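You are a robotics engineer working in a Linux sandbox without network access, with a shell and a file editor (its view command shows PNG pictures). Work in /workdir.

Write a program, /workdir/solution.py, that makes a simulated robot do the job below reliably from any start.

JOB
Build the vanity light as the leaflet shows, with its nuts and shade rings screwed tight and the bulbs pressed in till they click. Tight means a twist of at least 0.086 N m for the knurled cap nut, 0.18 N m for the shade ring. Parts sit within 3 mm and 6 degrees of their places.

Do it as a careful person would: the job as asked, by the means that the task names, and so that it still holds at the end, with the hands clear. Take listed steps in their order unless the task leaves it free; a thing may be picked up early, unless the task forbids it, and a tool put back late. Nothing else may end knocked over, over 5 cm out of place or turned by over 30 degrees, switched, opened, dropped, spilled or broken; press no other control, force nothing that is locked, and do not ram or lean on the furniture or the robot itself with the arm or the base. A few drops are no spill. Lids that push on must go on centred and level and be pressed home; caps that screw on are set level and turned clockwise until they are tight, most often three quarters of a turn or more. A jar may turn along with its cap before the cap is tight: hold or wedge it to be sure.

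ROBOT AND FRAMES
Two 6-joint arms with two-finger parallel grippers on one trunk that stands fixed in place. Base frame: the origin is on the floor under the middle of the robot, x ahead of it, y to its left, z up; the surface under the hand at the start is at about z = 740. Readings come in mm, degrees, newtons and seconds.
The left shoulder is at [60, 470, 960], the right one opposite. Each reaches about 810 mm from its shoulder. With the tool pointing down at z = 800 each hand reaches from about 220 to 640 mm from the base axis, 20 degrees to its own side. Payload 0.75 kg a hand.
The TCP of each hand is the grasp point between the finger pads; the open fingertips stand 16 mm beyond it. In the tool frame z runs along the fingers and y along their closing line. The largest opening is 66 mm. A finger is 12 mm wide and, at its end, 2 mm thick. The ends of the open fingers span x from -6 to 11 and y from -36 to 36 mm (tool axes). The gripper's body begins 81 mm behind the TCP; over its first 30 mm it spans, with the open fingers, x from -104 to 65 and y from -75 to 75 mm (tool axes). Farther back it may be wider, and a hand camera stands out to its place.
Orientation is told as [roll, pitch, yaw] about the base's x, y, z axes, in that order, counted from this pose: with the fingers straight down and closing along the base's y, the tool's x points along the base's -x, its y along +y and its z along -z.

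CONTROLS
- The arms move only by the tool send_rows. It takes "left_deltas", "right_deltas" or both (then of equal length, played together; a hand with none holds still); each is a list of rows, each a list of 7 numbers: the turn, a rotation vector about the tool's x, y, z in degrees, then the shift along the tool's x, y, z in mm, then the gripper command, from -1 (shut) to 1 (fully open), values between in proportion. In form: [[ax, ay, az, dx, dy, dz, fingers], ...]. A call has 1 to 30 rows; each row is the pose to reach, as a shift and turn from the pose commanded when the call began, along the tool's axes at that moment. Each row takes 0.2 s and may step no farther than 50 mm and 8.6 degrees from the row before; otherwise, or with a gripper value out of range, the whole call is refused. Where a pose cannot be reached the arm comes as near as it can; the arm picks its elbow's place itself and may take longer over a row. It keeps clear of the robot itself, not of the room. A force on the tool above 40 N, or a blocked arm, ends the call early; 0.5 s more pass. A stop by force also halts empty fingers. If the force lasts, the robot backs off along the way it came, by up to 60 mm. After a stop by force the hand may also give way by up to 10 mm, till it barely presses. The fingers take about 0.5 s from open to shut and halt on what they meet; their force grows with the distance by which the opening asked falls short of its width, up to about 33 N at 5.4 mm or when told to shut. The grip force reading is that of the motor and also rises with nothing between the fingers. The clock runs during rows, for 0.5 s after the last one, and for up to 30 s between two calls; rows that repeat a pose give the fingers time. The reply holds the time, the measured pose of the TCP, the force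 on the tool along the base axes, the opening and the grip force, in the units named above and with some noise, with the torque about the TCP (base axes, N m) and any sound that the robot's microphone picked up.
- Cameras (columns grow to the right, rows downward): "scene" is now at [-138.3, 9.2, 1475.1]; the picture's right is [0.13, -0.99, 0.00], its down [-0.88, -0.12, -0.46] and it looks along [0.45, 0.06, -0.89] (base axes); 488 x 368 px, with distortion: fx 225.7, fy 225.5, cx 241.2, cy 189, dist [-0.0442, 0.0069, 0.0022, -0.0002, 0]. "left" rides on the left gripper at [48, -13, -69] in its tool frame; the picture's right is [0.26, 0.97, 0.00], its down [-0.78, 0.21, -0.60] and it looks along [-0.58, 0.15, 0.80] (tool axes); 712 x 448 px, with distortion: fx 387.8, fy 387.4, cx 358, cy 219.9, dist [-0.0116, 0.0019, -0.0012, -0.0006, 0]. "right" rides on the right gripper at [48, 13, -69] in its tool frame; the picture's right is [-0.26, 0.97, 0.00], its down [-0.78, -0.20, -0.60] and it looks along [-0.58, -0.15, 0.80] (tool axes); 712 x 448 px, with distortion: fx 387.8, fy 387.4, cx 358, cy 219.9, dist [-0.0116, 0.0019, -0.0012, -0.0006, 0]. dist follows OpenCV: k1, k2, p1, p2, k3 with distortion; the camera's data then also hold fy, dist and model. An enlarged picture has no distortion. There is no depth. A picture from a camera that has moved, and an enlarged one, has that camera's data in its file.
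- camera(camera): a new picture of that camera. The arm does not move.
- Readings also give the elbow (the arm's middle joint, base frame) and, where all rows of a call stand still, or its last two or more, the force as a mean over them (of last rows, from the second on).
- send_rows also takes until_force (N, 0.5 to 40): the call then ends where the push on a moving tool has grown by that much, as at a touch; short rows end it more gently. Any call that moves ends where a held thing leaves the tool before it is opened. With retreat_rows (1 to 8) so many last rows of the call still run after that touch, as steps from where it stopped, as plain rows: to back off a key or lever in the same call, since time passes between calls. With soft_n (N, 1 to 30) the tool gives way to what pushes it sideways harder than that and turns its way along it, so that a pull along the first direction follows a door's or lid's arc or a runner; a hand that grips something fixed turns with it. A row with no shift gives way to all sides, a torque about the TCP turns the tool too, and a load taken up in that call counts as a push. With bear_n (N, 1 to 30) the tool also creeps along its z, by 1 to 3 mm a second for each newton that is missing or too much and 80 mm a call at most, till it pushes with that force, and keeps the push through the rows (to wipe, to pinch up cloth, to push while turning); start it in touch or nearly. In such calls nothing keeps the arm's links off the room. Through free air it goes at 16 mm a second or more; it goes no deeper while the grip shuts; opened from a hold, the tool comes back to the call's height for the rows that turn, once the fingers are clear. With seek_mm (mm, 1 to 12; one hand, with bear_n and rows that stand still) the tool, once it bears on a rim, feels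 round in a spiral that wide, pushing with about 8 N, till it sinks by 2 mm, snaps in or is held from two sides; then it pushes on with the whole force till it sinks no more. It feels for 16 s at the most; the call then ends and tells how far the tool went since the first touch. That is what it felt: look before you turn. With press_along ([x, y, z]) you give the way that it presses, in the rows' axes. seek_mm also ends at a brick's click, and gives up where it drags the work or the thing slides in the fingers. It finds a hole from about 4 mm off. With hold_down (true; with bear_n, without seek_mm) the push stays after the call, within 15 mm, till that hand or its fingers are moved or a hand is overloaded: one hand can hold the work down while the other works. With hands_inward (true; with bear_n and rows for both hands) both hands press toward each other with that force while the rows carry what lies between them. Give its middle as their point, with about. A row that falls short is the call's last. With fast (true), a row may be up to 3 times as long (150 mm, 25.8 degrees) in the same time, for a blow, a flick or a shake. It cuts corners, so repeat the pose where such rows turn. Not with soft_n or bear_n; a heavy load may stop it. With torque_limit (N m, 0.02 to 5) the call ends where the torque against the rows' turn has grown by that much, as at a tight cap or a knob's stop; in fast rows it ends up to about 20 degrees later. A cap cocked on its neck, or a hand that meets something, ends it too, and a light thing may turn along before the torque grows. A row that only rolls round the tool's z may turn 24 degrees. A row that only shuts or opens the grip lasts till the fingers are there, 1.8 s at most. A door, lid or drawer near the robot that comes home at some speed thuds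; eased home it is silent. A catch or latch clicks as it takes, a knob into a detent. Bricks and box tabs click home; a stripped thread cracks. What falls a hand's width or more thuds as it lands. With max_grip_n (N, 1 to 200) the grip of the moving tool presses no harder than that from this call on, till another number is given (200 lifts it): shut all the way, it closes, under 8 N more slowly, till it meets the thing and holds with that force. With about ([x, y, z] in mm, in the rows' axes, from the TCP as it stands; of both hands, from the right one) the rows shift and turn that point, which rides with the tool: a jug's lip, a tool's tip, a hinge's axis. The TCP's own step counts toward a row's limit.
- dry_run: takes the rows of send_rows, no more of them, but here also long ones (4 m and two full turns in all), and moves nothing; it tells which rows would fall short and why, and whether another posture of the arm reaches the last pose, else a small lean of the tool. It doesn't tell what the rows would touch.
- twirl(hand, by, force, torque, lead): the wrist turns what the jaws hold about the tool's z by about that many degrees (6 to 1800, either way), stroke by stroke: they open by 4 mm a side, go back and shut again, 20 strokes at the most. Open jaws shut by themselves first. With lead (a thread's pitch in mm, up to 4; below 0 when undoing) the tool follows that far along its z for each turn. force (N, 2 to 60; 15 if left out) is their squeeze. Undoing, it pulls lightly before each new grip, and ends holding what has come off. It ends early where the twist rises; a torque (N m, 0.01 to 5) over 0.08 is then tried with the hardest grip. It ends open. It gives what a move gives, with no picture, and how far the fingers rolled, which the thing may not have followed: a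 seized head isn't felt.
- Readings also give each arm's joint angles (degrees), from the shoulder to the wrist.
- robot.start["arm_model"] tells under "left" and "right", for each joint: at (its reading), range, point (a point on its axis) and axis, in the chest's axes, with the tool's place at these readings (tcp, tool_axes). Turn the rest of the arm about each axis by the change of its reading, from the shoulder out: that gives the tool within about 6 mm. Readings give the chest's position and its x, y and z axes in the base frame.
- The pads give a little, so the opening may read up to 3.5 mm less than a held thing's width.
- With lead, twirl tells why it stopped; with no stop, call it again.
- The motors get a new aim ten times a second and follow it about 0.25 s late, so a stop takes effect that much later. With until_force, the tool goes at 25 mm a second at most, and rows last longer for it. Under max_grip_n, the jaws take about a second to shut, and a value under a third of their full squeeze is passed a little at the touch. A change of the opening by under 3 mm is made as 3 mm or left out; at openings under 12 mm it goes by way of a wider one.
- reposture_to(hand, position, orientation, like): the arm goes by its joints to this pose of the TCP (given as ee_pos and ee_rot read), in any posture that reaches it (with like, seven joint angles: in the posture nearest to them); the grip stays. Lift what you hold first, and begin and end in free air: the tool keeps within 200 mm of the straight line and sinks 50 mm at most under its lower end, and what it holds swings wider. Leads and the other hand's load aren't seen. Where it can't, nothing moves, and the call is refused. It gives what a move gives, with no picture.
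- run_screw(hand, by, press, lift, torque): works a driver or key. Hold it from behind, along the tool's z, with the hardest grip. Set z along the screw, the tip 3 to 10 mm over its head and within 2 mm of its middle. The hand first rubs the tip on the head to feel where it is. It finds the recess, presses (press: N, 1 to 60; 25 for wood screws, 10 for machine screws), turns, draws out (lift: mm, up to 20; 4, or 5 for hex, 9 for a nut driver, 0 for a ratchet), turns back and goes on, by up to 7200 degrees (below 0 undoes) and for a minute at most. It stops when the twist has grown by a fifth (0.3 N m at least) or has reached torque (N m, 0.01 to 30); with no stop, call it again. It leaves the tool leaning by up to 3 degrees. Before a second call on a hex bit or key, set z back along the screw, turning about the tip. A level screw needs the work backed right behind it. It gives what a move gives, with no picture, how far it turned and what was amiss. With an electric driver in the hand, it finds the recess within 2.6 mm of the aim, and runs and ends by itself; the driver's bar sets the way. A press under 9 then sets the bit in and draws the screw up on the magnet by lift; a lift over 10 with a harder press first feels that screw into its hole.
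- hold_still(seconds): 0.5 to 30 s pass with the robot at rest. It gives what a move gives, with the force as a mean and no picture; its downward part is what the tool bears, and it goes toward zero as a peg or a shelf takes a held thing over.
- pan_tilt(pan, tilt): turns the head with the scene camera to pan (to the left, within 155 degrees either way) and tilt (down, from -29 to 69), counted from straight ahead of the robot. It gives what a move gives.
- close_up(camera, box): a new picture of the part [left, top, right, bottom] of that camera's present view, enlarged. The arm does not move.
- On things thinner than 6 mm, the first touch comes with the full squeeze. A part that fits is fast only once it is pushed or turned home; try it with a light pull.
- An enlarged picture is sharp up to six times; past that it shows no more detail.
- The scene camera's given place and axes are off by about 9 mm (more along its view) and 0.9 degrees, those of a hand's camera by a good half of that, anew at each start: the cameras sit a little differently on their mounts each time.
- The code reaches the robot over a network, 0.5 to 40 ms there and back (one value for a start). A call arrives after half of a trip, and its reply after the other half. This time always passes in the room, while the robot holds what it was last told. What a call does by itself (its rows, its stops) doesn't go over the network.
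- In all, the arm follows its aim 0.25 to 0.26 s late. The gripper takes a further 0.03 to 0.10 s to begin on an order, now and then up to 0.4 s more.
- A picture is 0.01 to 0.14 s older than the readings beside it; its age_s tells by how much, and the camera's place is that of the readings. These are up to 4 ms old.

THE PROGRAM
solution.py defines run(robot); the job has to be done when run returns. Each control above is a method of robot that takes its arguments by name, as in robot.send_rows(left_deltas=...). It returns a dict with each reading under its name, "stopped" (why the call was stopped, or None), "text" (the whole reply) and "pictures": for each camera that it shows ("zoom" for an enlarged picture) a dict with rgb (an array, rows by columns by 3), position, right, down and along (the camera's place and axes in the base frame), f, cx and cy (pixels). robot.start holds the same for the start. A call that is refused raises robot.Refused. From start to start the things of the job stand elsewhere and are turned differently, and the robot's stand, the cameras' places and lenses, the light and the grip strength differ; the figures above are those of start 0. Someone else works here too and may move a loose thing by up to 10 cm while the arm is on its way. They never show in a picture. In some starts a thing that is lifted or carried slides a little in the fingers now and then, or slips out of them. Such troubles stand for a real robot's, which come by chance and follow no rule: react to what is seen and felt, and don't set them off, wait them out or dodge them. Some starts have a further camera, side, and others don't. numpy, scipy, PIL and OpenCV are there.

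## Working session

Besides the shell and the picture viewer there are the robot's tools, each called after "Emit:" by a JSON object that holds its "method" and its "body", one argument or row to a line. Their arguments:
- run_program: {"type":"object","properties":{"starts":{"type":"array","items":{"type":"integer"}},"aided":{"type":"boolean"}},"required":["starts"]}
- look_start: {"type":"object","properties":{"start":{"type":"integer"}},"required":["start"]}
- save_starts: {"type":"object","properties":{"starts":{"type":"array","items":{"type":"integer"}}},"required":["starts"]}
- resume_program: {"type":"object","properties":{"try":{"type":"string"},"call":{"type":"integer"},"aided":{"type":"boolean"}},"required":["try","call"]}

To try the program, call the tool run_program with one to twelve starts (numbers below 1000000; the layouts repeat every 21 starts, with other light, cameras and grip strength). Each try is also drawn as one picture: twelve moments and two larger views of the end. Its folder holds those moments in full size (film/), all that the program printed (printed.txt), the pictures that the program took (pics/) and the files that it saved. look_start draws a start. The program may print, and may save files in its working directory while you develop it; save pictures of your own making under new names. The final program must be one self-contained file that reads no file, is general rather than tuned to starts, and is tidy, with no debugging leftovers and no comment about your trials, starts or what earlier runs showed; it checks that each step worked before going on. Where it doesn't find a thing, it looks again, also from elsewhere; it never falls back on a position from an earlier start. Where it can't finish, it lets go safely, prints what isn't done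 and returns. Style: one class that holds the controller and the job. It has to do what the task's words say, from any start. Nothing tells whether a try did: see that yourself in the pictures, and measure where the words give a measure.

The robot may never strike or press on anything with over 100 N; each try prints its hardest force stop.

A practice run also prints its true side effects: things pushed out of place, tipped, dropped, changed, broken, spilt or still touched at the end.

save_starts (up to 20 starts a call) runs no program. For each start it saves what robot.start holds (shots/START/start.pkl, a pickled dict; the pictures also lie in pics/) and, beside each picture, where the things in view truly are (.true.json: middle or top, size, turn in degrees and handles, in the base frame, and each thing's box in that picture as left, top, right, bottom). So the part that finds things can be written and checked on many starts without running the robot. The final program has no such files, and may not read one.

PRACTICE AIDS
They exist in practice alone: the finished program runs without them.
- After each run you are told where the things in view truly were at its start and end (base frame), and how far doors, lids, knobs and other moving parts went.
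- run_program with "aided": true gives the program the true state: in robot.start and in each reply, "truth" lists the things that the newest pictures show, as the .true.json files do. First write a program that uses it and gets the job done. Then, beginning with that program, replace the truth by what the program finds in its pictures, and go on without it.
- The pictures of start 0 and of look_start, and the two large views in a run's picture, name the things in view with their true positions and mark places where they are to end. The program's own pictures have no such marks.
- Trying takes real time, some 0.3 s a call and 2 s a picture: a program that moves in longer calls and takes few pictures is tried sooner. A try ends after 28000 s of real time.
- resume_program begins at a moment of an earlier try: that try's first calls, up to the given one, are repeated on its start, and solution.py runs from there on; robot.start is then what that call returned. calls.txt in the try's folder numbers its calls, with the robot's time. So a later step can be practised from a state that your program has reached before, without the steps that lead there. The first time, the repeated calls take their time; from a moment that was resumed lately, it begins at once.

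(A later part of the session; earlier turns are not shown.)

View /workdir/runs/003_start0/film.png

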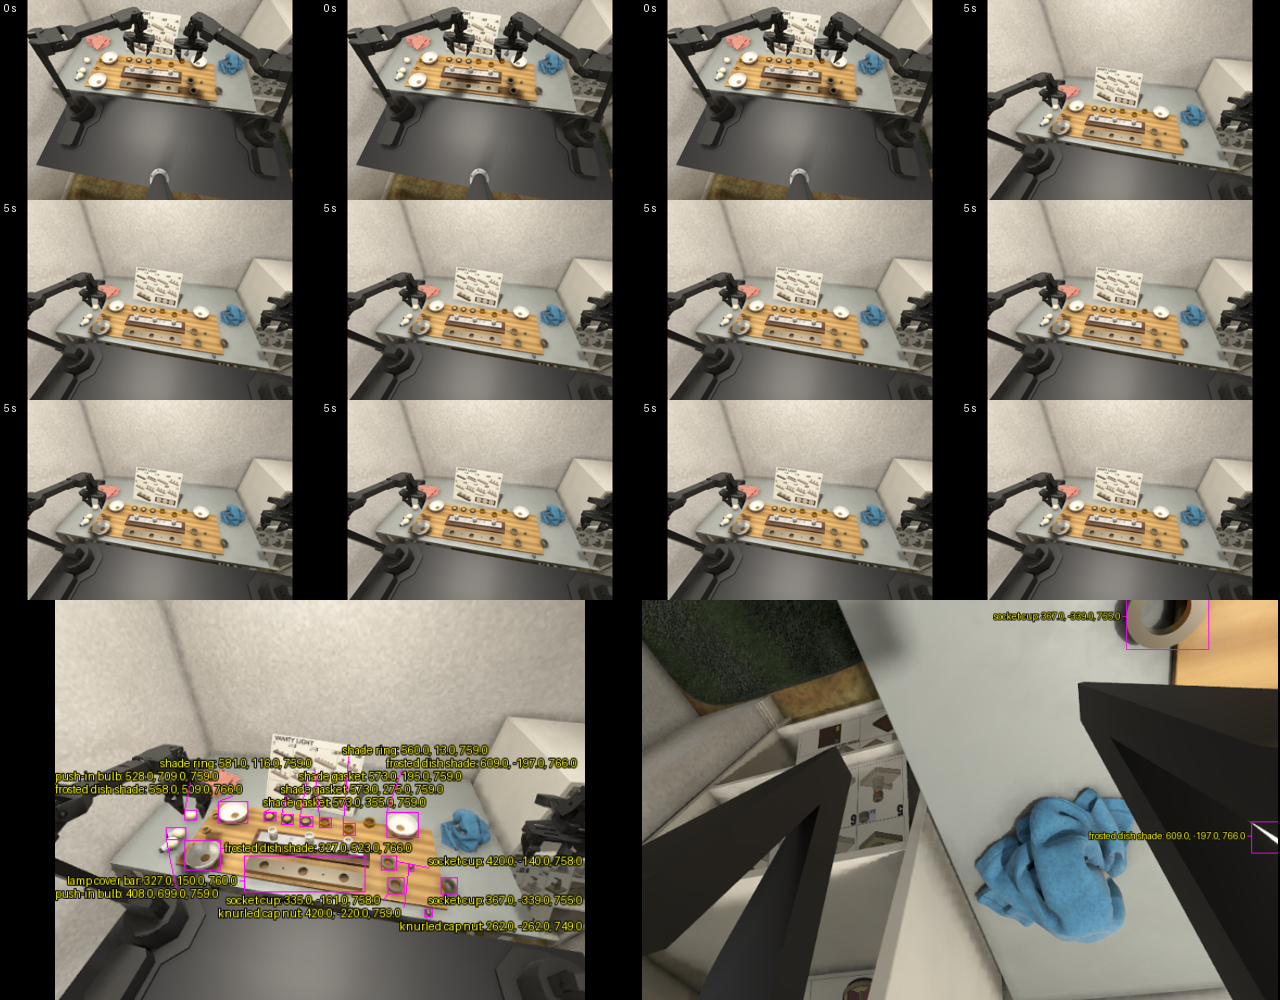

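View /workdir/runs/003_start0/pics/005_zoom.png

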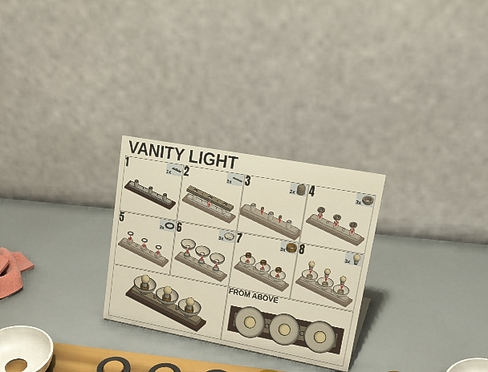

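View /workdir/runs/003_start0/pics/006_zoom.png

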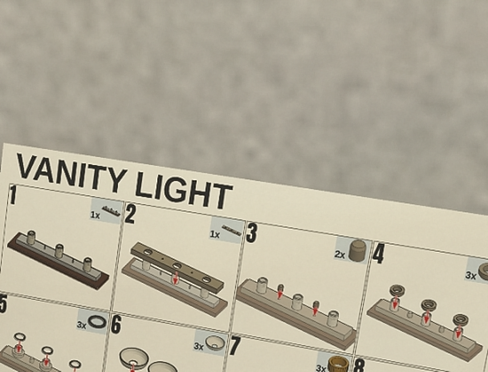

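View /workdir/runs/003_start0/pics/007_zoom.png

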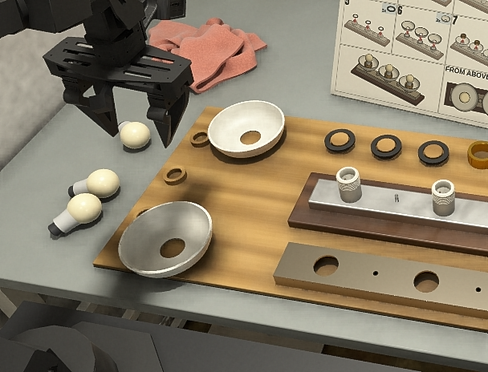

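View /workdir/runs/003_start0/pics/008_zoom.png

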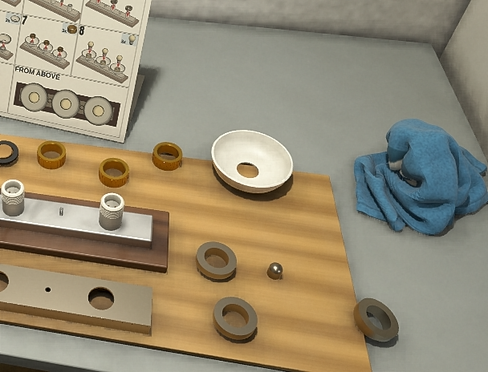

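```bash
cd /workdir; cat > solution.py <<'E'
import numpy as np
from PIL import Image
from scipy.spatial.transform import Rotation as Ro
R0=np.diag([-1.,1,-1])
def proj(p,X):
    d=np.array(X)-p['position']; z=d@p['along']
    return np.array([p['cx']+p['f']*(d@p['right'])/z,p['cy']+p['f']*(d@p['down'])/z])
def run(robot):
    r=robot.pan_tilt(pan=10,tilt=48)
    for h,sg in (('left',1),('right',-1)):
        r=robot.reposture_to(hand=h,position=[230,sg*480,1100],orientation=[0,0,0])
    r=robot.camera(camera='scene'); p=r['pictures']['scene']
    for X in ([700,230,900],[700,70,900],[700,230,800],[700,70,800],[450,250,780],[450,50,780],[440,690,760],[350,-230,760]):
        u=proj(p,X)
        robot.close_up(camera='scene',box=[u[0]-40,u[1]-30,u[0]+40,u[1]+30])
    # hand views
    r=robot.reposture_to(hand='left',position=[450,150,900],orientation=[0,-20,0])
    print(r['text'])
    r=robot.camera(camera='left'); print(r['text'])
    r=robot.reposture_to(hand='left',position=[520,150,880],orientation=[0,-35,0])
    r=robot.camera(camera='left'); print(r['text'])
    r=robot.reposture_to(hand='left',position=[450,150,860],orientation=[0,0,0])
    r=robot.camera(camera='left'); print(r['text'])
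    r=robot.reposture_to(hand='left',position=[400,690,860],orientation=[0,0,0])
    r=robot.camera(camera='left'); print(r['text'])
    r=robot.reposture_to(hand='right',position=[330,-230,850],orientation=[0,0,0])
    r=robot.camera(camera='right'); print(r['text'])
    r=robot.send_rows(right_deltas=[[0,0,0,0,0,0,-1]]*3); print(r['text'],r['pictures'].keys())
E
```

```text
(no output)
```

Emit:
{"method": "run_program", "body": {
  "starts": [0]
}}

```text
start 0: the program ran to its end; ended at 15 s after 23 calls; force stops 0; side effects: none; picture: runs/004_start0/film.png
truly, at the start (base frame, mm): lamp cover bar middle [327.0, 150.0, 760.0], turned -90.0 degrees; socket cup middle [367.0, -339.0, 755.0], turned -167.0 degrees; shade gasket middle [573.0, 355.0, 759.0], turned 90.0 degrees; frosted dish shade middle [327.0, 523.0, 766.0], turned 80.0 degrees; socket cup middle [335.0, -161.0, 758.0], turned -98.0 degrees; shade gasket middle [573.0, 275.0, 759.0], turned 90.0 degrees; frosted dish shade middle [558.0, 509.0, 766.0], turned 7.0 degrees; socket cup middle [420.0, -140.0, 758.0], turned 90.0 degrees; shade gasket middle [573.0, 195.0, 759.0], turned 90.0 degrees; frosted dish shade middle [609.0, -197.0, 766.0], turned -52.0 degrees; knurled cap nut middle [420.0, -220.0, 759.0], turned 90.0 degrees; knurled cap nut middle [262.0, -262.0, 749.0], turned -82.0 degrees; shade ring middle [581.0, 116.0, 759.0], turned -70.0 degrees; push-in bulb middle [528.0, 709.0, 759.0], turned 59.0 degrees; shade ring middle [560.0, 13.0, 759.0], turned -124.0 degrees; push-in bulb middle [408.0, 699.0, 759.0], turned 35.0 degrees
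truly, at the end (base frame, mm): lamp cover bar middle [327.0, 150.0, 760.0], turned -90.0 degrees; socket cup middle [367.0, -339.0, 755.0], turned -167.0 degrees; shade gasket middle [573.0, 355.0, 759.0], turned 90.0 degrees; frosted dish shade middle [327.0, 523.0, 766.0], turned 80.0 degrees; socket cup middle [335.0, -161.0, 758.0], turned -98.0 degrees; shade gasket middle [573.0, 275.0, 759.0], turned 90.0 degrees; frosted dish shade middle [558.0, 509.0, 766.0], turned 7.0 degrees; socket cup middle [420.0, -140.0, 758.0], turned 90.0 degrees; shade gasket middle [573.0, 195.0, 759.0], turned 90.0 degrees; frosted dish shade middle [609.0, -197.0, 766.0], turned -52.0 degrees; knurled cap nut middle [420.0, -220.0, 759.0], turned 90.0 degrees; knurled cap nut middle [262.0, -262.0, 749.0], turned -82.0 degrees; shade ring middle [581.0, 116.0, 759.0], turned -70.0 degrees; push-in bulb middle [528.0, 709.0, 759.0], turned 59.0 degrees; shade ring middle [560.0, 13.0, 759.0], turned -124.0 degrees; push-in bulb middle [408.0, 699.0, 759.0], turned 35.0 degrees
time_s: 6.7
left_ee_pos: [446.6, 154.8, 894.7]
left_ee_rot: [0.8, -19.0, 0.2]
left_force: [-3.3, 3.5, 0.2]
left_ft_torque: [0.13, 0.18, 0.1]
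left_finger_gap: 66.0
left_grasp_force: 0.0
left_joint angles: [44.7, 24.7, 0.0, 89.8, -17.3, 53.7, 53.8]
left_elbow: [188.0, 344.0, 1207.9]
right_ee_pos: [232.8, -479.9, 1097.4]
right_ee_rot: [0.1, 0.8, -0.1]
right_force: [4.6, 0.8, 1.8]
right_ft_torque: [-0.06, -0.18, 0.0]
right_finger_gap: 66.0
right_grasp_force: 0.1
right_joint angles: [-3.3, -34.1, 0.0, 113.5, 0.0, 101.5, -3.3]
right_elbow: [-59.0, -463.2, 1241.9]
chest position: [0.0, 0.1, 960.0]
chest axes: [[1.0, 0.0, 0.0], [0.0, 1.0, 0.0], [0.0, 0.0, 1.0]]
head pan, tilt: [10.0, 48.1]
taken
taken
taken
taken
taken
time_s: 14.6
left_ee_pos: [396.5, 686.1, 843.8]
left_ee_rot: [-1.3, 1.9, 0.2]
left_force: [6.0, 3.7, -2.6]
left_mean force: [6.41, 3.82, -2.62]
left_ft_torque: [-0.12, 0.16, 0.04]
left_finger_gap: 66.0
left_grasp_force: 0.0
left_joint angles: [-32.8, 21.3, 0.0, 104.3, 0.1, 56.8, -32.7]
left_elbow: [198.0, 559.0, 1217.9]
right_ee_pos: [329.9, -231.2, 847.9]
right_ee_rot: [-0.3, 0.3, -0.2]
right_force: [-0.4, -0.5, 1.5]
right_mean force: [-0.24, -0.6, 2.16]
right_ft_torque: [0.14, -0.19, 0.06]
right_finger_gap: 0.0
right_grasp_force: 25.1
right_joint angles: [41.5, 13.7, 0.0, 115.5, 0.0, 51.2, 41.7]
right_elbow: [157.0, -384.1, 1237.0]
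right joints allow a turn about the tool's z of: [130.0, -210.0]
chest position: [0.0, 0.1, 960.0]
chest axes: [[1.0, 0.0, 0.0], [0.0, 1.0, 0.0], [0.0, 0.0, 1.0]]
head pan, tilt: [10.0, 48.1] dict_keys([])
```

```bash
cd /workdir; ls runs/004*/pics/*.png; tail -22 runs/004*/printed.txt
```

```text
runs/004_start0/pics/000_left.png
runs/004_start0/pics/000_right.png
runs/004_start0/pics/000_scene.png
runs/004_start0/pics/004_scene.png
runs/004_start0/pics/005_zoom.png
runs/004_start0/pics/006_zoom.png
runs/004_start0/pics/007_zoom.png
runs/004_start0/pics/008_zoom.png
runs/004_start0/pics/009_zoom.png
runs/004_start0/pics/010_zoom.png
runs/004_start0/pics/011_zoom.png
runs/004_start0/pics/012_zoom.png
runs/004_start0/pics/014_left.png
runs/004_start0/pics/016_left.png
runs/004_start0/pics/018_left.png
runs/004_start0/pics/021_left.png
runs/004_start0/pics/023_right.png
left_ee_pos: [396.5, 686.1, 843.8]
left_ee_rot: [-1.3, 1.9, 0.2]
left_force: [6.0, 3.7, -2.6]
left_mean force: [6.41, 3.82, -2.62]
left_ft_torque: [-0.12, 0.16, 0.04]
left_finger_gap: 66.0
left_grasp_force: 0.0
left_joint angles: [-32.8, 21.3, 0.0, 104.3, 0.1, 56.8, -32.7]
left_elbow: [198.0, 559.0, 1217.9]
right_ee_pos: [329.9, -231.2, 847.9]
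right_ee_rot: [-0.3, 0.3, -0.2]
right_force: [-0.4, -0.5, 1.5]
right_mean force: [-0.24, -0.6, 2.16]
right_ft_torque: [0.14, -0.19, 0.06]
right_finger_gap: 0.0
right_grasp_force: 25.1
right_joint angles: [41.5, 13.7, 0.0, 115.5, 0.0, 51.2, 41.7]
right_elbow: [157.0, -384.1, 1237.0]
right joints allow a turn about the tool's z of: [130.0, -210.0]
chest position: [0.0, 0.1, 960.0]
chest axes: [[1.0, 0.0, 0.0], [0.0, 1.0, 0.0], [0.0, 0.0, 1.0]]
head pan, tilt: [10.0, 48.1] dict_keys([])
```

```bash
cd /workdir; cat > mont.py <<'E'
import sys
from PIL import Image, ImageDraw
def mont(files,out,cols=2,scale=1.0):
    ims=[Image.open(f).convert('RGB') for f in files]
    w=int(max(i.width for i in ims)*scale);h=int(max(i.height for i in ims)*scale)
    rows=(len(ims)+cols-1)//cols
    M=Image.new('RGB',(w*cols,h*rows))
    for k,(i,f) in enumerate(zip(ims,files)):
        s=min(w/i.width,h/i.height)
        i=i.resize((int(i.width*s),int(i.height*s)),Image.LANCZOS)
        ImageDraw.Draw(i).text((3,3),f.split('/')[-1],fill=(255,0,255))
        M.paste(i,((k%cols)*w,(k//cols)*h))
    M.save(out)
if __name__=='__main__':
    mont(sys.argv[4:],sys.argv[1],int(sys.argv[2]),float(sys.argv[3]))
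E
cd runs/004_start0/pics; python3 /workdir/mont.py /workdir/m1.png 2 1.3 00[5-8]_zoom.png; python3 /workdir/mont.py /workdir/m2.png 2 1.3 009_zoom.png 01[012]_zoom.png; python3 /workdir/mont.py /workdir/m3.png 2 1 014_left.png 018_left.png 021_left.png 023_right.png; ls -l --time-style=full-iso . | head -40
```

```text
total 5720
-rw-r--r-- 1 agent agent    274 1970-01-01 00:00:00.000000000 +0000 000_left.json
-rw-r--r-- 1 agent agent 468734 1970-01-01 00:00:00.000000000 +0000 000_left.png
-rw-r--r-- 1 agent agent    278 1970-01-01 00:00:00.000000000 +0000 000_right.json
-rw-r--r-- 1 agent agent 473227 1970-01-01 00:00:00.000000000 +0000 000_right.png
-rw-r--r-- 1 agent agent    273 1970-01-01 00:00:00.000000000 +0000 000_scene.json
-rw-r--r-- 1 agent agent 254258 1970-01-01 00:00:00.000000000 +0000 000_scene.png
-rw-r--r-- 1 agent agent    274 1970-01-01 00:00:00.000000000 +0000 004_scene.json
-rw-r--r-- 1 agent agent 251913 1970-01-01 00:00:00.000000000 +0000 004_scene.png
-rw-r--r-- 1 agent agent    197 1970-01-01 00:00:00.000000000 +0000 005_zoom.json
-rw-r--r-- 1 agent agent 278638 1970-01-01 00:00:00.000000000 +0000 005_zoom.png
-rw-r--r-- 1 agent agent    197 1970-01-01 00:00:00.000000000 +0000 006_zoom.json
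-rw-r--r-- 1 agent agent 271468 1970-01-01 00:00:00.000000000 +0000 006_zoom.png
-rw-r--r-- 1 agent agent    197 1970-01-01 00:00:00.000000000 +0000 007_zoom.json
-rw-r--r-- 1 agent agent 275746 1970-01-01 00:00:00.000000000 +0000 007_zoom.png
-rw-r--r-- 1 agent agent    197 1970-01-01 00:00:00.000000000 +0000 008_zoom.json
-rw-r--r-- 1 agent agent 268642 1970-01-01 00:00:00.000000000 +0000 008_zoom.png
-rw-r--r-- 1 agent agent    197 1970-01-01 00:00:00.000000000 +0000 009_zoom.json
-rw-r--r-- 1 agent agent 240295 1970-01-01 00:00:00.000000000 +0000 009_zoom.png
-rw-r--r-- 1 agent agent    197 1970-01-01 00:00:00.000000000 +0000 010_zoom.json
-rw-r--r-- 1 agent agent 239409 1970-01-01 00:00:00.000000000 +0000 010_zoom.png
-rw-r--r-- 1 agent agent    198 1970-01-01 00:00:00.000000000 +0000 011_zoom.json
-rw-r--r-- 1 agent agent 225488 1970-01-01 00:00:00.000000000 +0000 011_zoom.png
-rw-r--r-- 1 agent agent    199 1970-01-01 00:00:00.000000000 +0000 012_zoom.json
-rw-r--r-- 1 agent agent 217955 1970-01-01 00:00:00.000000000 +0000 012_zoom.png
-rw-r--r-- 1 agent agent    274 1970-01-01 00:00:00.000000000 +0000 014_left.json
-rw-r--r-- 1 agent agent 470559 1970-01-01 00:00:00.000000000 +0000 014_left.png
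-rw-r--r-- 1 agent agent    276 1970-01-01 00:00:00.000000000 +0000 016_left.json
-rw-r--r-- 1 agent agent 469261 1970-01-01 00:00:00.000000000 +0000 016_left.png
-rw-r--r-- 1 agent agent    275 1970-01-01 00:00:00.000000000 +0000 018_left.json
-rw-r--r-- 1 agent agent 451024 1970-01-01 00:00:00.000000000 +0000 018_left.png
-rw-r--r-- 1 agent agent    275 1970-01-01 00:00:00.000000000 +0000 021_left.json
-rw-r--r-- 1 agent agent 427182 1970-01-01 00:00:00.000000000 +0000 021_left.png
-rw-r--r-- 1 agent agent    275 1970-01-01 00:00:00.000000000 +0000 023_right.json
-rw-r--r-- 1 agent agent 462848 1970-01-01 00:00:00.000000000 +0000 023_right.png
```

View /workdir/m1.png

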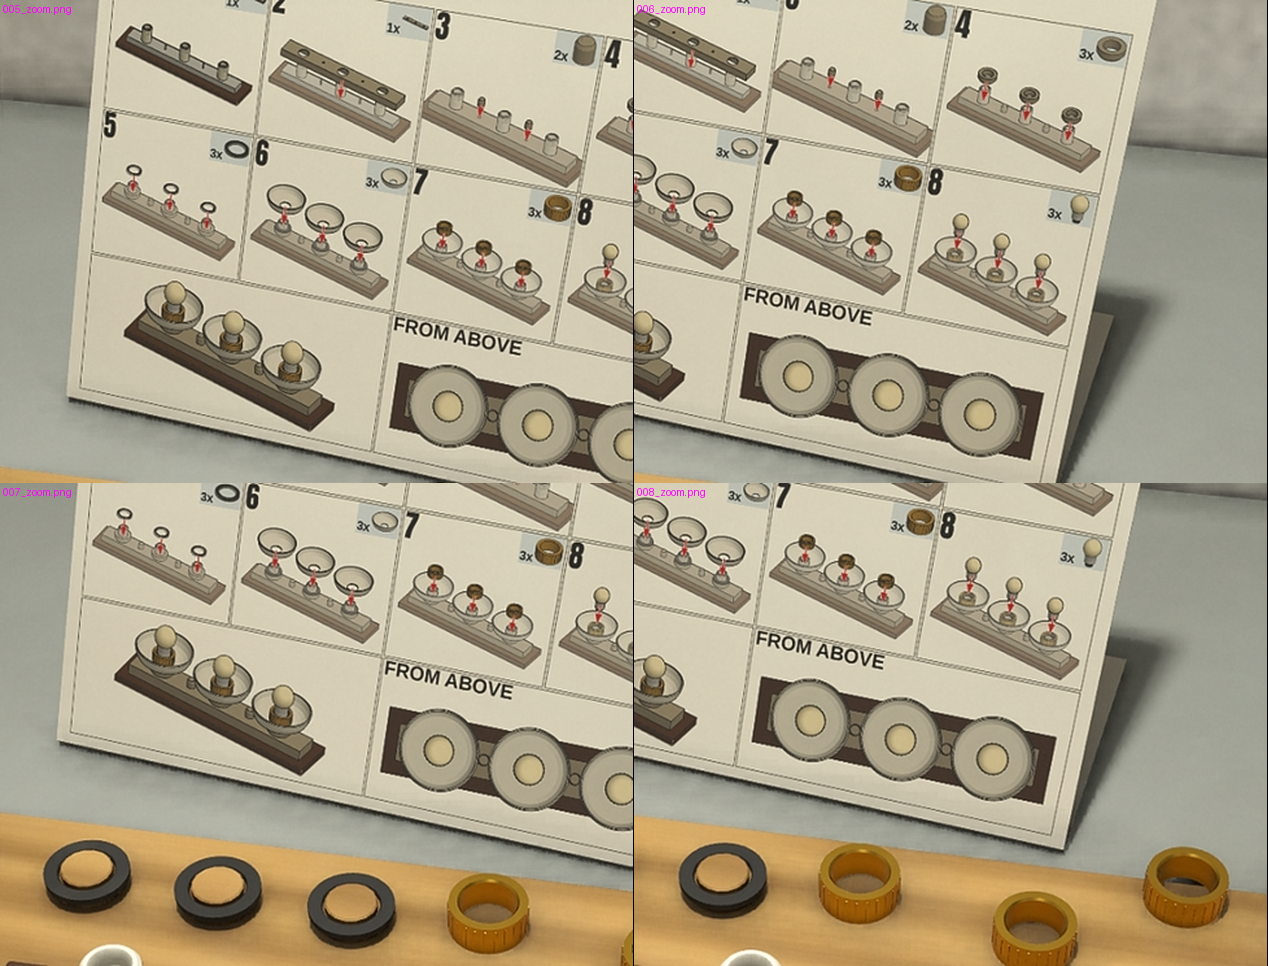

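View /workdir/m2.png

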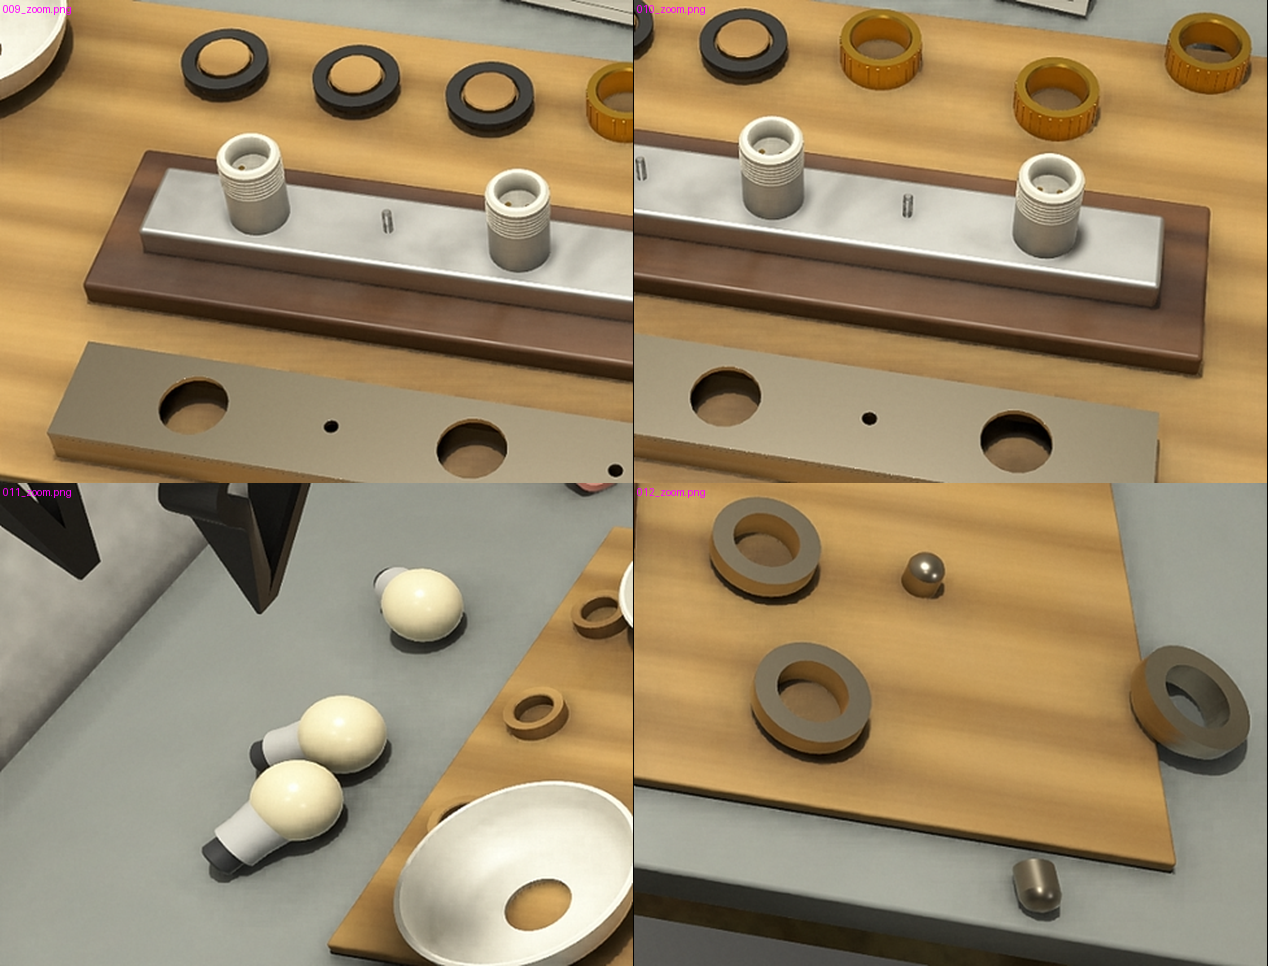

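View /workdir/m3.png

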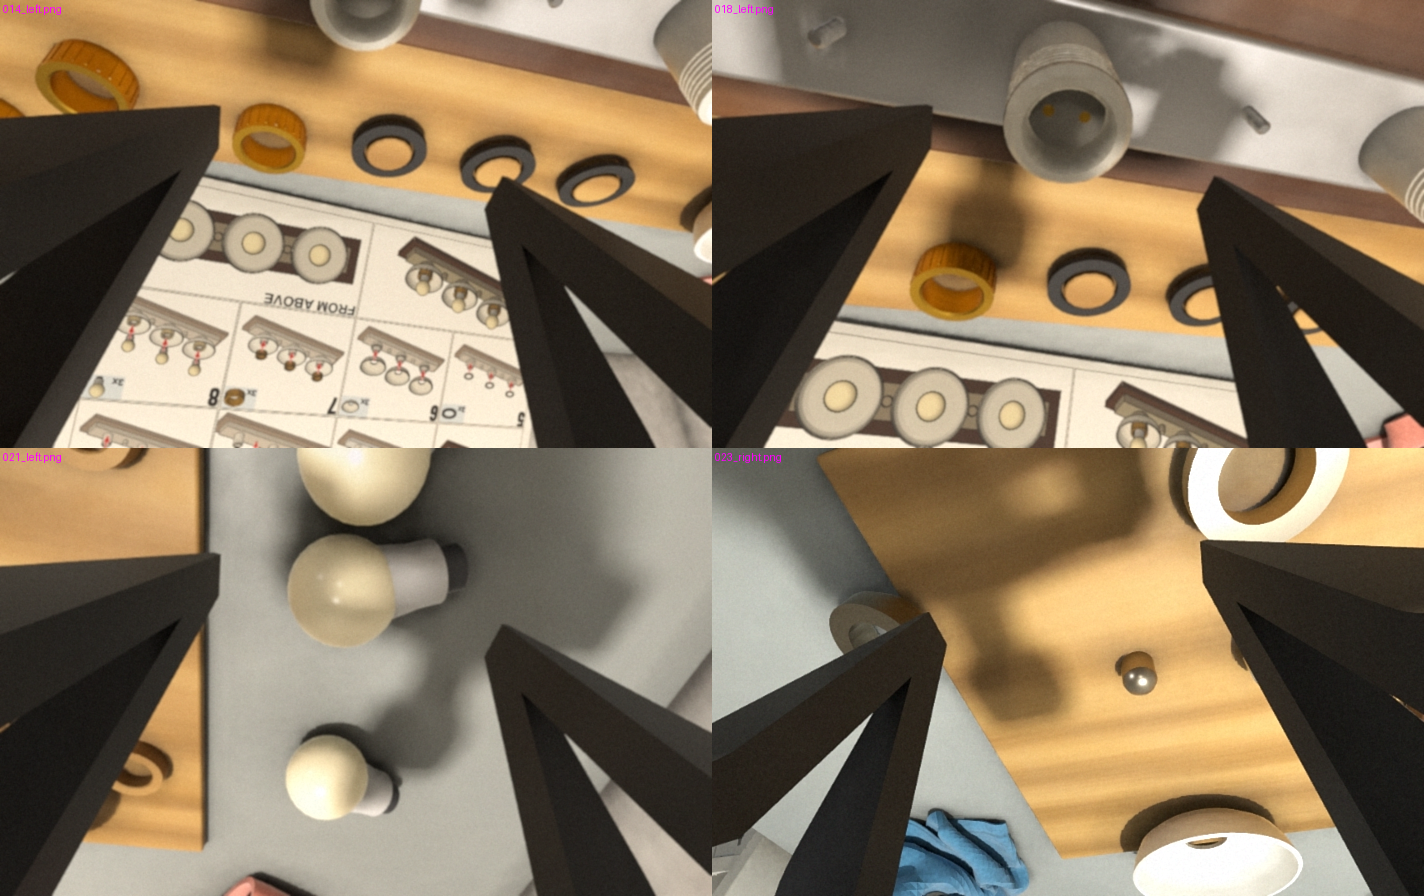

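```bash
cd /workdir; cat > solution.py <<'E'
import numpy as np, time, os, pickle
def run(robot):
    print(os.getcwd())
    log=[]
    def call(n,**k):
        t=time.time(); r=getattr(robot,n)(**k); 
        print(n,round(time.time()-t,2),r.get('time_s'),r.get('left_ee_pos'),r.get('left_ee_rot'),r.get('left_force'),r['stopped'])
        log.append((n,k,{a:b for a,b in r.items() if a!='pictures'},{c:{a:b for a,b in p.items()} for c,p in r['pictures'].items()}))
        return r
    call('pan_tilt',pan=10,tilt=50)
    for h,sg in (('left',1),('right',-1)):
        call('reposture_to',hand=h,position=[230,sg*520,1100],orientation=[0,0,0])
    p=call('camera',camera='scene')['pictures']['scene']
    def proj(p,X):
        d=np.array(X)-p['position']; z=d@p['along']
        return np.array([p['cx']+p['f']*(d@p['right'])/z,p['cy']+p['f']*(d@p['down'])/z])
    bar=[t for t in robot.start['truth'] if 'gasket' in t['name']]
    g=np.mean([t['centre'] for t in bar],0); bx,by=g[0]-123,g[1]-125
    for X in ([bx,by+130,780],[bx,by,780],[bx,by-130,780]):
        u=proj(p,X)
        call('close_up',camera='scene',box=[u[0]-40,u[1]-30,u[0]+40,u[1]+30])
    call('reposture_to',hand='left',position=[bx,by+65,900],orientation=[0,0,0])
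    call('camera',camera='left')
    for d in ([2,0,0],[2,0,0],[2,0,0],[2,0,0],[-2,0,0],[-2,0,0],[-2,0,0],[-2,0,0],[0,2,0],[0,2,0],[0,2,0],[0,-2,0],[0,-2,0],[0,-2,0],[0,0,2],[0,0,2],[0,0,2],[0,0,-2],[0,0,-2],[0,0,-2]):
        print(d,end=' ');call('send_rows',left_deltas=[[0,0,0]+d+[1]])
    for i in range(3): call('hold_still',seconds=2)
    call('hold_still',seconds=20)
    for (dx,dy,z,rot) in ((0,65,960,[0,0,0]),(0,65,900,[0,0,60]),(0,65,900,[0,0,-60]),(0,65,900,[0,0,-120]),(0,130,900,[0,0,0]),(0,0,900,[0,0,0]),(0,65,900,[0,25,0]),(-60,65,900,[0,-20,0]),(0,65,900,[20,0,0]),(0,65,900,[-20,0,0])):
        try:
            call('reposture_to',hand='left',position=[bx+dx,by+dy,z],orientation=rot)
            call('camera',camera='left')
        except robot.Refused as e: print(e)
    for gcmd in (0.5,0,-0.5,-1):
        call('send_rows',left_deltas=[[0,0,0,0,0,0,gcmd]])
        call('camera',camera='left')
    print(call('dry_run',left_deltas=[[0,0,0,-400,0,0,1]])['text'])
    pickle.dump(log,open('log.pkl','wb'))
E
```

```text
(no output)
```

Emit:
{"method": "run_program", "body": {
  "starts": [0,3,11],
  "aided": true
}}

```text
start 0: the program ran to its end; ended at 68 s after 62 calls; force stops 0; side effects: none; picture: runs/005_start0/film.png
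truly, at the start (base frame, mm): lamp cover bar middle [327.0, 150.0, 760.0], turned -90.0 degrees; socket cup middle [367.0, -339.0, 755.0], turned -167.0 degrees; shade gasket middle [573.0, 355.0, 759.0], turned 90.0 degrees; frosted dish shade middle [327.0, 523.0, 766.0], turned 80.0 degrees; socket cup middle [335.0, -161.0, 758.0], turned -98.0 degrees; shade gasket middle [573.0, 275.0, 759.0], turned 90.0 degrees; frosted dish shade middle [558.0, 509.0, 766.0], turned 7.0 degrees; socket cup middle [420.0, -140.0, 758.0], turned 90.0 degrees; shade gasket middle [573.0, 195.0, 759.0], turned 90.0 degrees; frosted dish shade middle [609.0, -197.0, 766.0], turned -52.0 degrees; knurled cap nut middle [420.0, -220.0, 759.0], turned 90.0 degrees; knurled cap nut middle [262.0, -262.0, 749.0], turned -82.0 degrees; shade ring middle [581.0, 116.0, 759.0], turned -70.0 degrees; push-in bulb middle [528.0, 709.0, 759.0], turned 59.0 degrees; shade ring middle [560.0, 13.0, 759.0], turned -124.0 degrees; push-in bulb middle [408.0, 699.0, 759.0], turned 35.0 degrees
truly, at the end (base frame, mm): lamp cover bar middle [327.0, 150.0, 760.0], turned -90.0 degrees; socket cup middle [367.0, -339.0, 755.0], turned -167.0 degrees; shade gasket middle [573.0, 355.0, 759.0], turned 90.0 degrees; frosted dish shade middle [327.0, 523.0, 766.0], turned 80.0 degrees; socket cup middle [335.0, -161.0, 758.0], turned -98.0 degrees; frosted dish shade middle [558.0, 509.0, 766.0], turned 7.0 degrees; socket cup middle [420.0, -140.0, 758.0], turned 90.0 degrees; shade gasket middle [573.0, 195.0, 759.0], turned 90.0 degrees; frosted dish shade middle [609.0, -197.0, 766.0], turned -52.0 degrees; knurled cap nut middle [420.0, -220.0, 759.0], turned 90.0 degrees; knurled cap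 nut middle [262.0, -262.0, 749.0], turned -82.0 degrees; shade ring middle [581.0, 116.0, 759.0], turned -70.0 degrees; push-in bulb middle [528.0, 709.0, 759.0], turned 59.0 degrees; shade ring middle [560.0, 13.0, 759.0], turned -124.0 degrees; push-in bulb middle [408.0, 699.0, 759.0], turned 35.0 degrees; shade ring middle [611.0, -69.0, 759.0], turned -179.0 degrees

[0, 0, -2] send_rows 2.53 19.8 [448.7, 216.4, 890.7] [0.5, 0.5, 0.0] [-2.0, 2.4, 0.9] None
[0, 0, -2] send_rows 2.75 20.5 [448.5, 216.4, 890.7] [0.5, 0.5, 0.0] [-3.9, 2.3, -0.9] None
[0, 0, -2] send_rows 2.63 21.2 [447.7, 217.3, 890.9] [0.7, 0.8, 0.0] [-3.4, 3.3, -0.8] None
hold_still 9.01 23.7 [447.8, 217.0, 891.0] [0.7, 0.8, 0.0] [-3.4, 1.8, -0.4] None
hold_still 10.35 26.2 [447.8, 216.9, 891.2] [0.7, 0.8, 0.0] [-1.5, 1.7, 0.1] None
hold_still 7.91 28.7 [447.9, 216.6, 891.1] [0.7, 0.8, 0.0] [-1.5, 1.0, 0.1] None
hold_still 72.45 49.2 [447.7, 216.2, 890.9] [0.7, 0.9, 0.0] [-1.1, -0.5, 0.5] None
reposture_to 4.65 50.1 [447.7, 216.3, 935.1] [1.7, 2.4, 0.1] [1.7, -0.7, -4.9] None
camera 1.24 None None None None None
reposture_to 6.1 51.6 [449.0, 214.6, 898.6] [0.2, 0.0, 59.5] [0.3, -0.6, 2.7] None
camera 1.3 None None None None None
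reposture_to 8.05 53.9 [448.0, 215.2, 896.3] [-0.3, 0.5, -59.6] [-2.4, 0.4, 1.0] None
camera 1.05 None None None None None
reposture_to 5.54 55.4 [447.9, 215.3, 896.1] [-0.6, -0.1, -119.7] [-2.2, 0.7, 1.8] None
camera 2.64 None None None None None
reposture_to 8.12 57.5 [446.7, 280.4, 881.8] [1.0, 2.4, -0.5] [8.0, -4.4, -2.1] None
camera 1.06 None None None None None
reposture_to 4.12 58.7 [448.0, 154.1, 893.8] [0.4, 0.7, -0.1] [-7.4, 6.8, -0.9] None
camera 1.03 None None None None None
reposture_to 4.01 59.9 [448.1, 215.3, 894.4] [0.7, 25.2, 0.1] [-10.4, 5.8, 0.1] None
camera 1.12 None None None None None
reposture_to 6.51 61.7 [388.7, 217.8, 884.0] [1.6, -18.1, -0.1] [6.0, -4.6, -2.2] None
camera 1.38 None None None None None
reposture_to 5.62 63.2 [447.1, 215.8, 894.5] [20.4, 0.5, -0.2] [-7.9, 6.9, -0.2] None
camera 1.07 None None None None None
reposture_to 5.15 64.7 [445.8, 215.8, 880.1] [-18.5, 2.5, -0.4] [9.0, -5.3, -0.7] None
camera 1.03 None None None None None
send_rows 3.32 65.6 [446.1, 215.7, 879.9] [-18.8, 2.2, -0.1] [4.9, -2.3, -2.9] None
camera 1.14 None None None None None
send_rows 3.05 66.5 [446.1, 215.8, 880.1] [-18.8, 2.1, -0.1] [5.7, -2.9, -2.9] None
camera 1.04 None None None None None
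send_rows 3.19 67.4 [446.1, 215.8, 880.3] [-18.8, 2.1, -0.1] [5.7, -3.1, -3.3] None
camera 1.13 None None None None None
send_rows 3.11 68.3 [446.1, 215.9, 880.5] [-18.8, 2.1, -0.1] [5.2, -3.0, -2.7] None
camera 1.28 None None None None None
dry_run 0.22 None None None None None
left hand would fall short: row 1 (row 1: the arm is stretched; short by 228.0 mm and 0.0 degrees; no clear posture reaches the last pose from here)

start 3: the program ran to its end; ended at 69 s after 61 calls; force stops 0; side effects: none; picture: runs/005_start3/film.png
truly, at the start (base frame, mm): lamp cover bar middle [355.0, 103.0, 760.0], turned -93.0 degrees; socket cup middle [351.0, -173.0, 758.0], turned 36.0 degrees; shade gasket middle [623.0, 305.0, 759.0], turned 90.0 degrees; frosted dish shade middle [420.0, 425.0, 766.0], turned 90.0 degrees; socket cup middle [344.0, -296.0, 758.0], turned -10.0 degrees; shade gasket middle [623.0, 225.0, 759.0], turned 90.0 degrees; frosted dish shade middle [579.0, 440.0, 766.0], turned -15.0 degrees; socket cup middle [470.0, -190.0, 758.0], turned 90.0 degrees; shade gasket middle [623.0, 145.0, 759.0], turned 90.0 degrees; frosted dish shade middle [595.0, -235.0, 766.0], turned 90.0 degrees; knurled cap nut middle [486.0, -249.0, 759.0], turned -134.0 degrees; knurled cap nut middle [412.0, -239.0, 759.0], turned 126.0 degrees; shade ring middle [586.0, -131.0, 759.0], turned 116.0 degrees; push-in bulb middle [447.0, 618.0, 759.0], turned -52.0 degrees; shade ring middle [673.0, -129.0, 759.0], turned -139.0 degrees; push-in bulb middle [634.0, 559.0, 768.0], turned 95.0 degrees
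truly, at the end (base frame, mm): lamp cover bar middle [355.0, 103.0, 760.0], turned -93.0 degrees; socket cup middle [351.0, -173.0, 758.0], turned 36.0 degrees; shade gasket middle [623.0, 305.0, 759.0], turned 90.0 degrees; frosted dish shade middle [420.0, 425.0, 766.0], turned 90.0 degrees; socket cup middle [344.0, -296.0, 758.0], turned -10.0 degrees; shade gasket middle [623.0, 225.0, 759.0], turned 90.0 degrees; frosted dish shade middle [579.0, 440.0, 766.0], turned -15.0 degrees; socket cup middle [470.0, -190.0, 758.0], turned 90.0 degrees; shade gasket middle [623.0, 145.0, 759.0], turned 90.0 degrees; frosted dish shade middle [595.0, -235.0, 766.0], turned 90.0 degrees; knurled cap nut middle [412.0, -239.0, 759.0], turned 126.0 degrees; shade ring middle [586.0, -131.0, 759.0], turned 116.0 degrees; push-in bulb middle [447.0, 618.0, 759.0], turned -52.0 degrees; shade ring middle [673.0, -129.0, 759.0], turned -139.0 degrees; push-in bulb middle [634.0, 559.0, 768.0], turned 95.0 degrees; shade ring middle [572.0, -347.0, 759.0], turned -138.0 degrees
 send_rows 2.67 19.8 [499.8, 166.5, 890.1] [0.5, 0.3, 0.0] [1.2, -0.1, 2.7] None
[0, 0, -2] send_rows 3.16 20.5 [499.3, 166.8, 889.5] [0.5, 0.4, 0.0] [0.6, -1.2, 1.6] None
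[0, 0, -2] send_rows 3.59 21.2 [498.8, 167.1, 889.4] [0.6, 0.5, 0.0] [-4.4, 3.5, 0.3] None
[0, 0, -2] send_rows 2.89 22.0 [498.6, 167.5, 889.3] [0.7, 0.6, 0.0] [-2.7, 2.6, -0.1] None
hold_still 9.39 24.5 [498.4, 167.4, 889.2] [0.7, 0.7, 0.0] [-1.9, 2.2, -0.1] None
hold_still 7.71 27.0 [498.2, 167.3, 889.1] [0.7, 0.7, 0.0] [-1.4, 1.3, -0.4] None
hold_still 9.13 29.5 [497.9, 167.2, 889.0] [0.7, 0.7, 0.0] [-0.9, 2.1, 1.5] None
hold_still 73.57 50.0 [497.7, 166.9, 888.7] [0.8, 0.8, 0.0] [-1.5, 0.4, -0.3] None
reposture_to 3.99 51.0 [497.7, 166.7, 936.9] [1.6, 1.9, 0.0] [-3.8, 2.7, -3.9] None
camera 1.41 None None None None None
reposture_to 5.78 52.5 [498.4, 165.6, 891.2] [0.9, 0.0, 59.5] [4.5, -3.9, 2.3] None
camera 1.1 None None None None None
reposture_to 8.31 54.8 [498.6, 165.9, 891.0] [-0.4, 0.8, -59.8] [4.0, -3.2, 3.2] None
camera 1.32 None None None None None
reposture_to 5.81 56.3 [498.0, 166.2, 890.7] [-1.1, 0.1, -119.8] [-4.8, 3.9, 0.6] None
camera 2.18 None None None None None
reposture_to 7.64 58.5 [497.0, 230.8, 877.4] [1.3, 2.4, -0.5] [9.9, -5.1, -1.7] None
camera 1.07 None None None None None
reposture_to 4.93 59.9 [498.9, 103.2, 891.6] [0.7, 1.0, -0.2] [-13.1, 11.0, -2.4] None
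camera 1.27 None None None None None
it found no way there; nothing moved
reposture_to 6.85 61.8 [438.3, 167.1, 879.8] [1.9, -18.0, -0.5] [7.8, -6.9, -1.6] None
camera 1.62 None None None None None
reposture_to 6.94 63.7 [497.4, 165.5, 892.3] [20.6, 0.7, -0.2] [-12.8, 10.5, -1.9] None
camera 1.2 None None None None None
reposture_to 4.98 65.2 [496.1, 166.5, 875.7] [-18.1, 2.4, -0.2] [10.2, -6.3, -0.4] None
camera 1.24 None None None None None
send_rows 3.01 66.1 [496.4, 166.5, 875.6] [-18.5, 2.4, -0.1] [9.2, -4.0, -1.4] None
camera 1.21 None None None None None
send_rows 3.06 67.1 [496.3, 166.8, 875.6] [-18.6, 2.4, -0.2] [10.4, -5.5, -1.1] None
camera 1.53 None None None None None
send_rows 3.59 68.0 [496.6, 166.5, 875.7] [-18.7, 2.3, -0.1] [10.5, -5.6, -0.7] None
camera 1.12 None None None None None
send_rows 3.31 69.0 [496.6, 166.9, 875.7] [-18.6, 2.2, -0.2] [8.6, -4.1, -1.8] None
camera 1.18 None None None None None
dry_run 0.25 None None None None None
left hand would fall short: row 1 (row 1: the arm is stretched; short by 297.0 mm and 0.0 degrees; no clear posture reaches the last pose from here)

start 11: the program ran to its end; ended at 68 s after 62 calls; force stops 0; side effects: none; picture: runs/005_start11/film.png
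truly, at the start (base frame, mm): lamp cover bar middle [327.0, 350.0, 760.0], turned -90.0 degrees; socket cup middle [349.0, -36.0, 758.0], turned 57.0 degrees; shade gasket middle [573.0, 555.0, 759.0], turned 90.0 degrees; frosted dish shade middle [370.0, 675.0, 766.0], turned 90.0 degrees; socket cup middle [363.0, -139.0, 754.0], turned 60.0 degrees; shade gasket middle [573.0, 475.0, 759.0], turned 90.0 degrees; frosted dish shade middle [540.0, 675.0, 766.0], turned 90.0 degrees; socket cup middle [420.0, 60.0, 758.0], turned 90.0 degrees; shade gasket middle [573.0, 395.0, 759.0], turned 90.0 degrees; frosted dish shade middle [642.0, 2.0, 763.0], turned 101.0 degrees; knurled cap nut middle [451.0, 9.0, 759.0], turned 25.0 degrees; knurled cap nut middle [324.0, 99.0, 759.0], turned -65.0 degrees; shade ring middle [573.0, 305.0, 759.0], turned 90.0 degrees; push-in bulb middle [489.0, 796.0, 772.0], turned 63.0 degrees; shade ring middle [607.0, 213.0, 759.0], turned 24.0 degrees; push-in bulb middle [303.0, 796.0, 768.0], turned 169.0 degrees
truly, at the end (base frame, mm): lamp cover bar middle [327.0, 350.0, 760.0], turned -90.0 degrees; socket cup middle [349.0, -36.0, 758.0], turned 57.0 degrees; shade gasket middle [573.0, 555.0, 759.0], turned 90.0 degrees; frosted dish shade middle [370.0, 675.0, 766.0], turned 90.0 degrees; socket cup middle [363.0, -139.0, 754.0], turned 60.0 degrees; shade gasket middle [573.0, 475.0, 759.0], turned 90.0 degrees; frosted dish shade middle [540.0, 675.0, 766.0], turned 90.0 degrees; socket cup middle [420.0, 60.0, 758.0], turned 90.0 degrees; shade gasket middle [573.0, 395.0, 759.0], turned 90.0 degrees; frosted dish shade middle [642.0, 2.0, 763.0], turned 101.0 degrees; knurled cap nut middle [451.0, 9.0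, 759.0], turned 25.0 degrees; knurled cap nut middle [324.0, 99.0, 759.0], turned -65.0 degrees; shade ring middle [573.0, 305.0, 759.0], turned 90.0 degrees; push-in bulb middle [489.0, 796.0, 772.0], turned 63.0 degrees; shade ring middle [607.0, 213.0, 759.0], turned 24.0 degrees; push-in bulb middle [303.0, 796.0, 768.0], turned 169.0 degrees
ows 2.47 19.4 [448.4, 415.3, 892.2] [0.0, 0.6, -0.2] [-5.4, 1.0, 0.1] None
[0, 0, -2] send_rows 2.47 20.1 [448.0, 415.5, 892.3] [0.1, 0.8, -0.2] [-4.1, 1.2, -1.0] None
[0, 0, -2] send_rows 2.57 20.8 [446.7, 415.4, 892.3] [0.1, 1.2, -0.2] [-5.0, 1.3, -1.2] None
hold_still 9.49 23.3 [447.1, 415.4, 892.8] [0.1, 1.1, -0.2] [-3.7, 0.9, -0.3] None
hold_still 10.22 25.8 [447.4, 415.3, 893.2] [0.1, 1.1, -0.2] [-3.3, 0.4, -1.0] None
hold_still 7.98 28.4 [447.7, 415.3, 893.4] [0.1, 1.0, -0.2] [-2.5, 0.8, -0.2] None
hold_still 71.66 48.9 [448.2, 415.5, 893.8] [0.1, 1.0, -0.2] [0.6, -0.1, 0.6] None
reposture_to 4.55 49.8 [446.8, 415.4, 941.0] [0.3, 2.7, -0.2] [0.1, -0.5, -4.8] None
camera 1.14 None None None None None
reposture_to 5.75 51.3 [449.8, 415.3, 900.0] [0.4, 0.1, 59.4] [1.2, -0.3, 2.4] None
camera 1.3 None None None None None
reposture_to 8.51 53.6 [448.4, 415.2, 897.0] [-0.4, 0.3, -59.6] [-3.6, 0.3, 0.5] None
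camera 1.19 None None None None None
reposture_to 5.33 55.1 [448.5, 415.6, 896.9] [-0.6, -0.2, -119.8] [-2.5, 0.2, 1.2] None
camera 1.97 None None None None None
reposture_to 8.29 57.2 [448.1, 479.6, 892.9] [-0.1, 1.1, -0.4] [3.6, -0.4, 1.5] None
camera 1.16 None None None None None
reposture_to 3.87 58.3 [446.6, 352.6, 895.8] [0.1, 0.7, 0.0] [-7.6, 4.1, -0.9] None
camera 1.21 None None None None None
reposture_to 4.4 59.6 [447.2, 414.9, 895.8] [0.3, 25.4, 0.1] [-9.1, 1.8, -0.3] None
camera 1.09 None None None None None
reposture_to 6.62 61.5 [387.8, 416.0, 889.4] [0.4, -17.9, -0.2] [6.8, -0.6, -1.7] None
camera 1.86 None None None None None
reposture_to 5.21 62.9 [446.3, 416.0, 896.1] [19.9, 0.7, 0.1] [-6.8, 1.7, 0.0] None
camera 1.34 None None None None None
reposture_to 5.61 64.5 [446.5, 415.0, 884.4] [-19.6, 2.4, -0.1] [9.1, -0.3, -1.8] None
camera 1.33 None None None None None
send_rows 3.16 65.5 [446.6, 414.9, 884.7] [-19.7, 2.3, 0.0] [6.9, 0.3, -2.3] None
camera 1.12 None None None None None
send_rows 2.5 66.2 [446.3, 414.8, 884.9] [-19.7, 2.4, 0.0] [2.2, 0.0, -3.4] None
camera 1.02 None None None None None
send_rows 3.09 67.1 [446.8, 414.9, 884.9] [-19.7, 2.2, 0.0] [7.7, 0.3, -1.6] None
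camera 1.96 None None None None None
send_rows 2.59 67.9 [446.8, 414.7, 885.3] [-19.7, 2.3, 0.0] [2.6, 0.4, -4.5] None
camera 1.13 None None None None None
dry_run 0.28 None None None None None
left hand would fall short: row 1 (row 1: joint 2 at its end (1 is at the shoulder); short by 199.0 mm and 0.0 degrees; no clear posture reaches the last pose from here)
```

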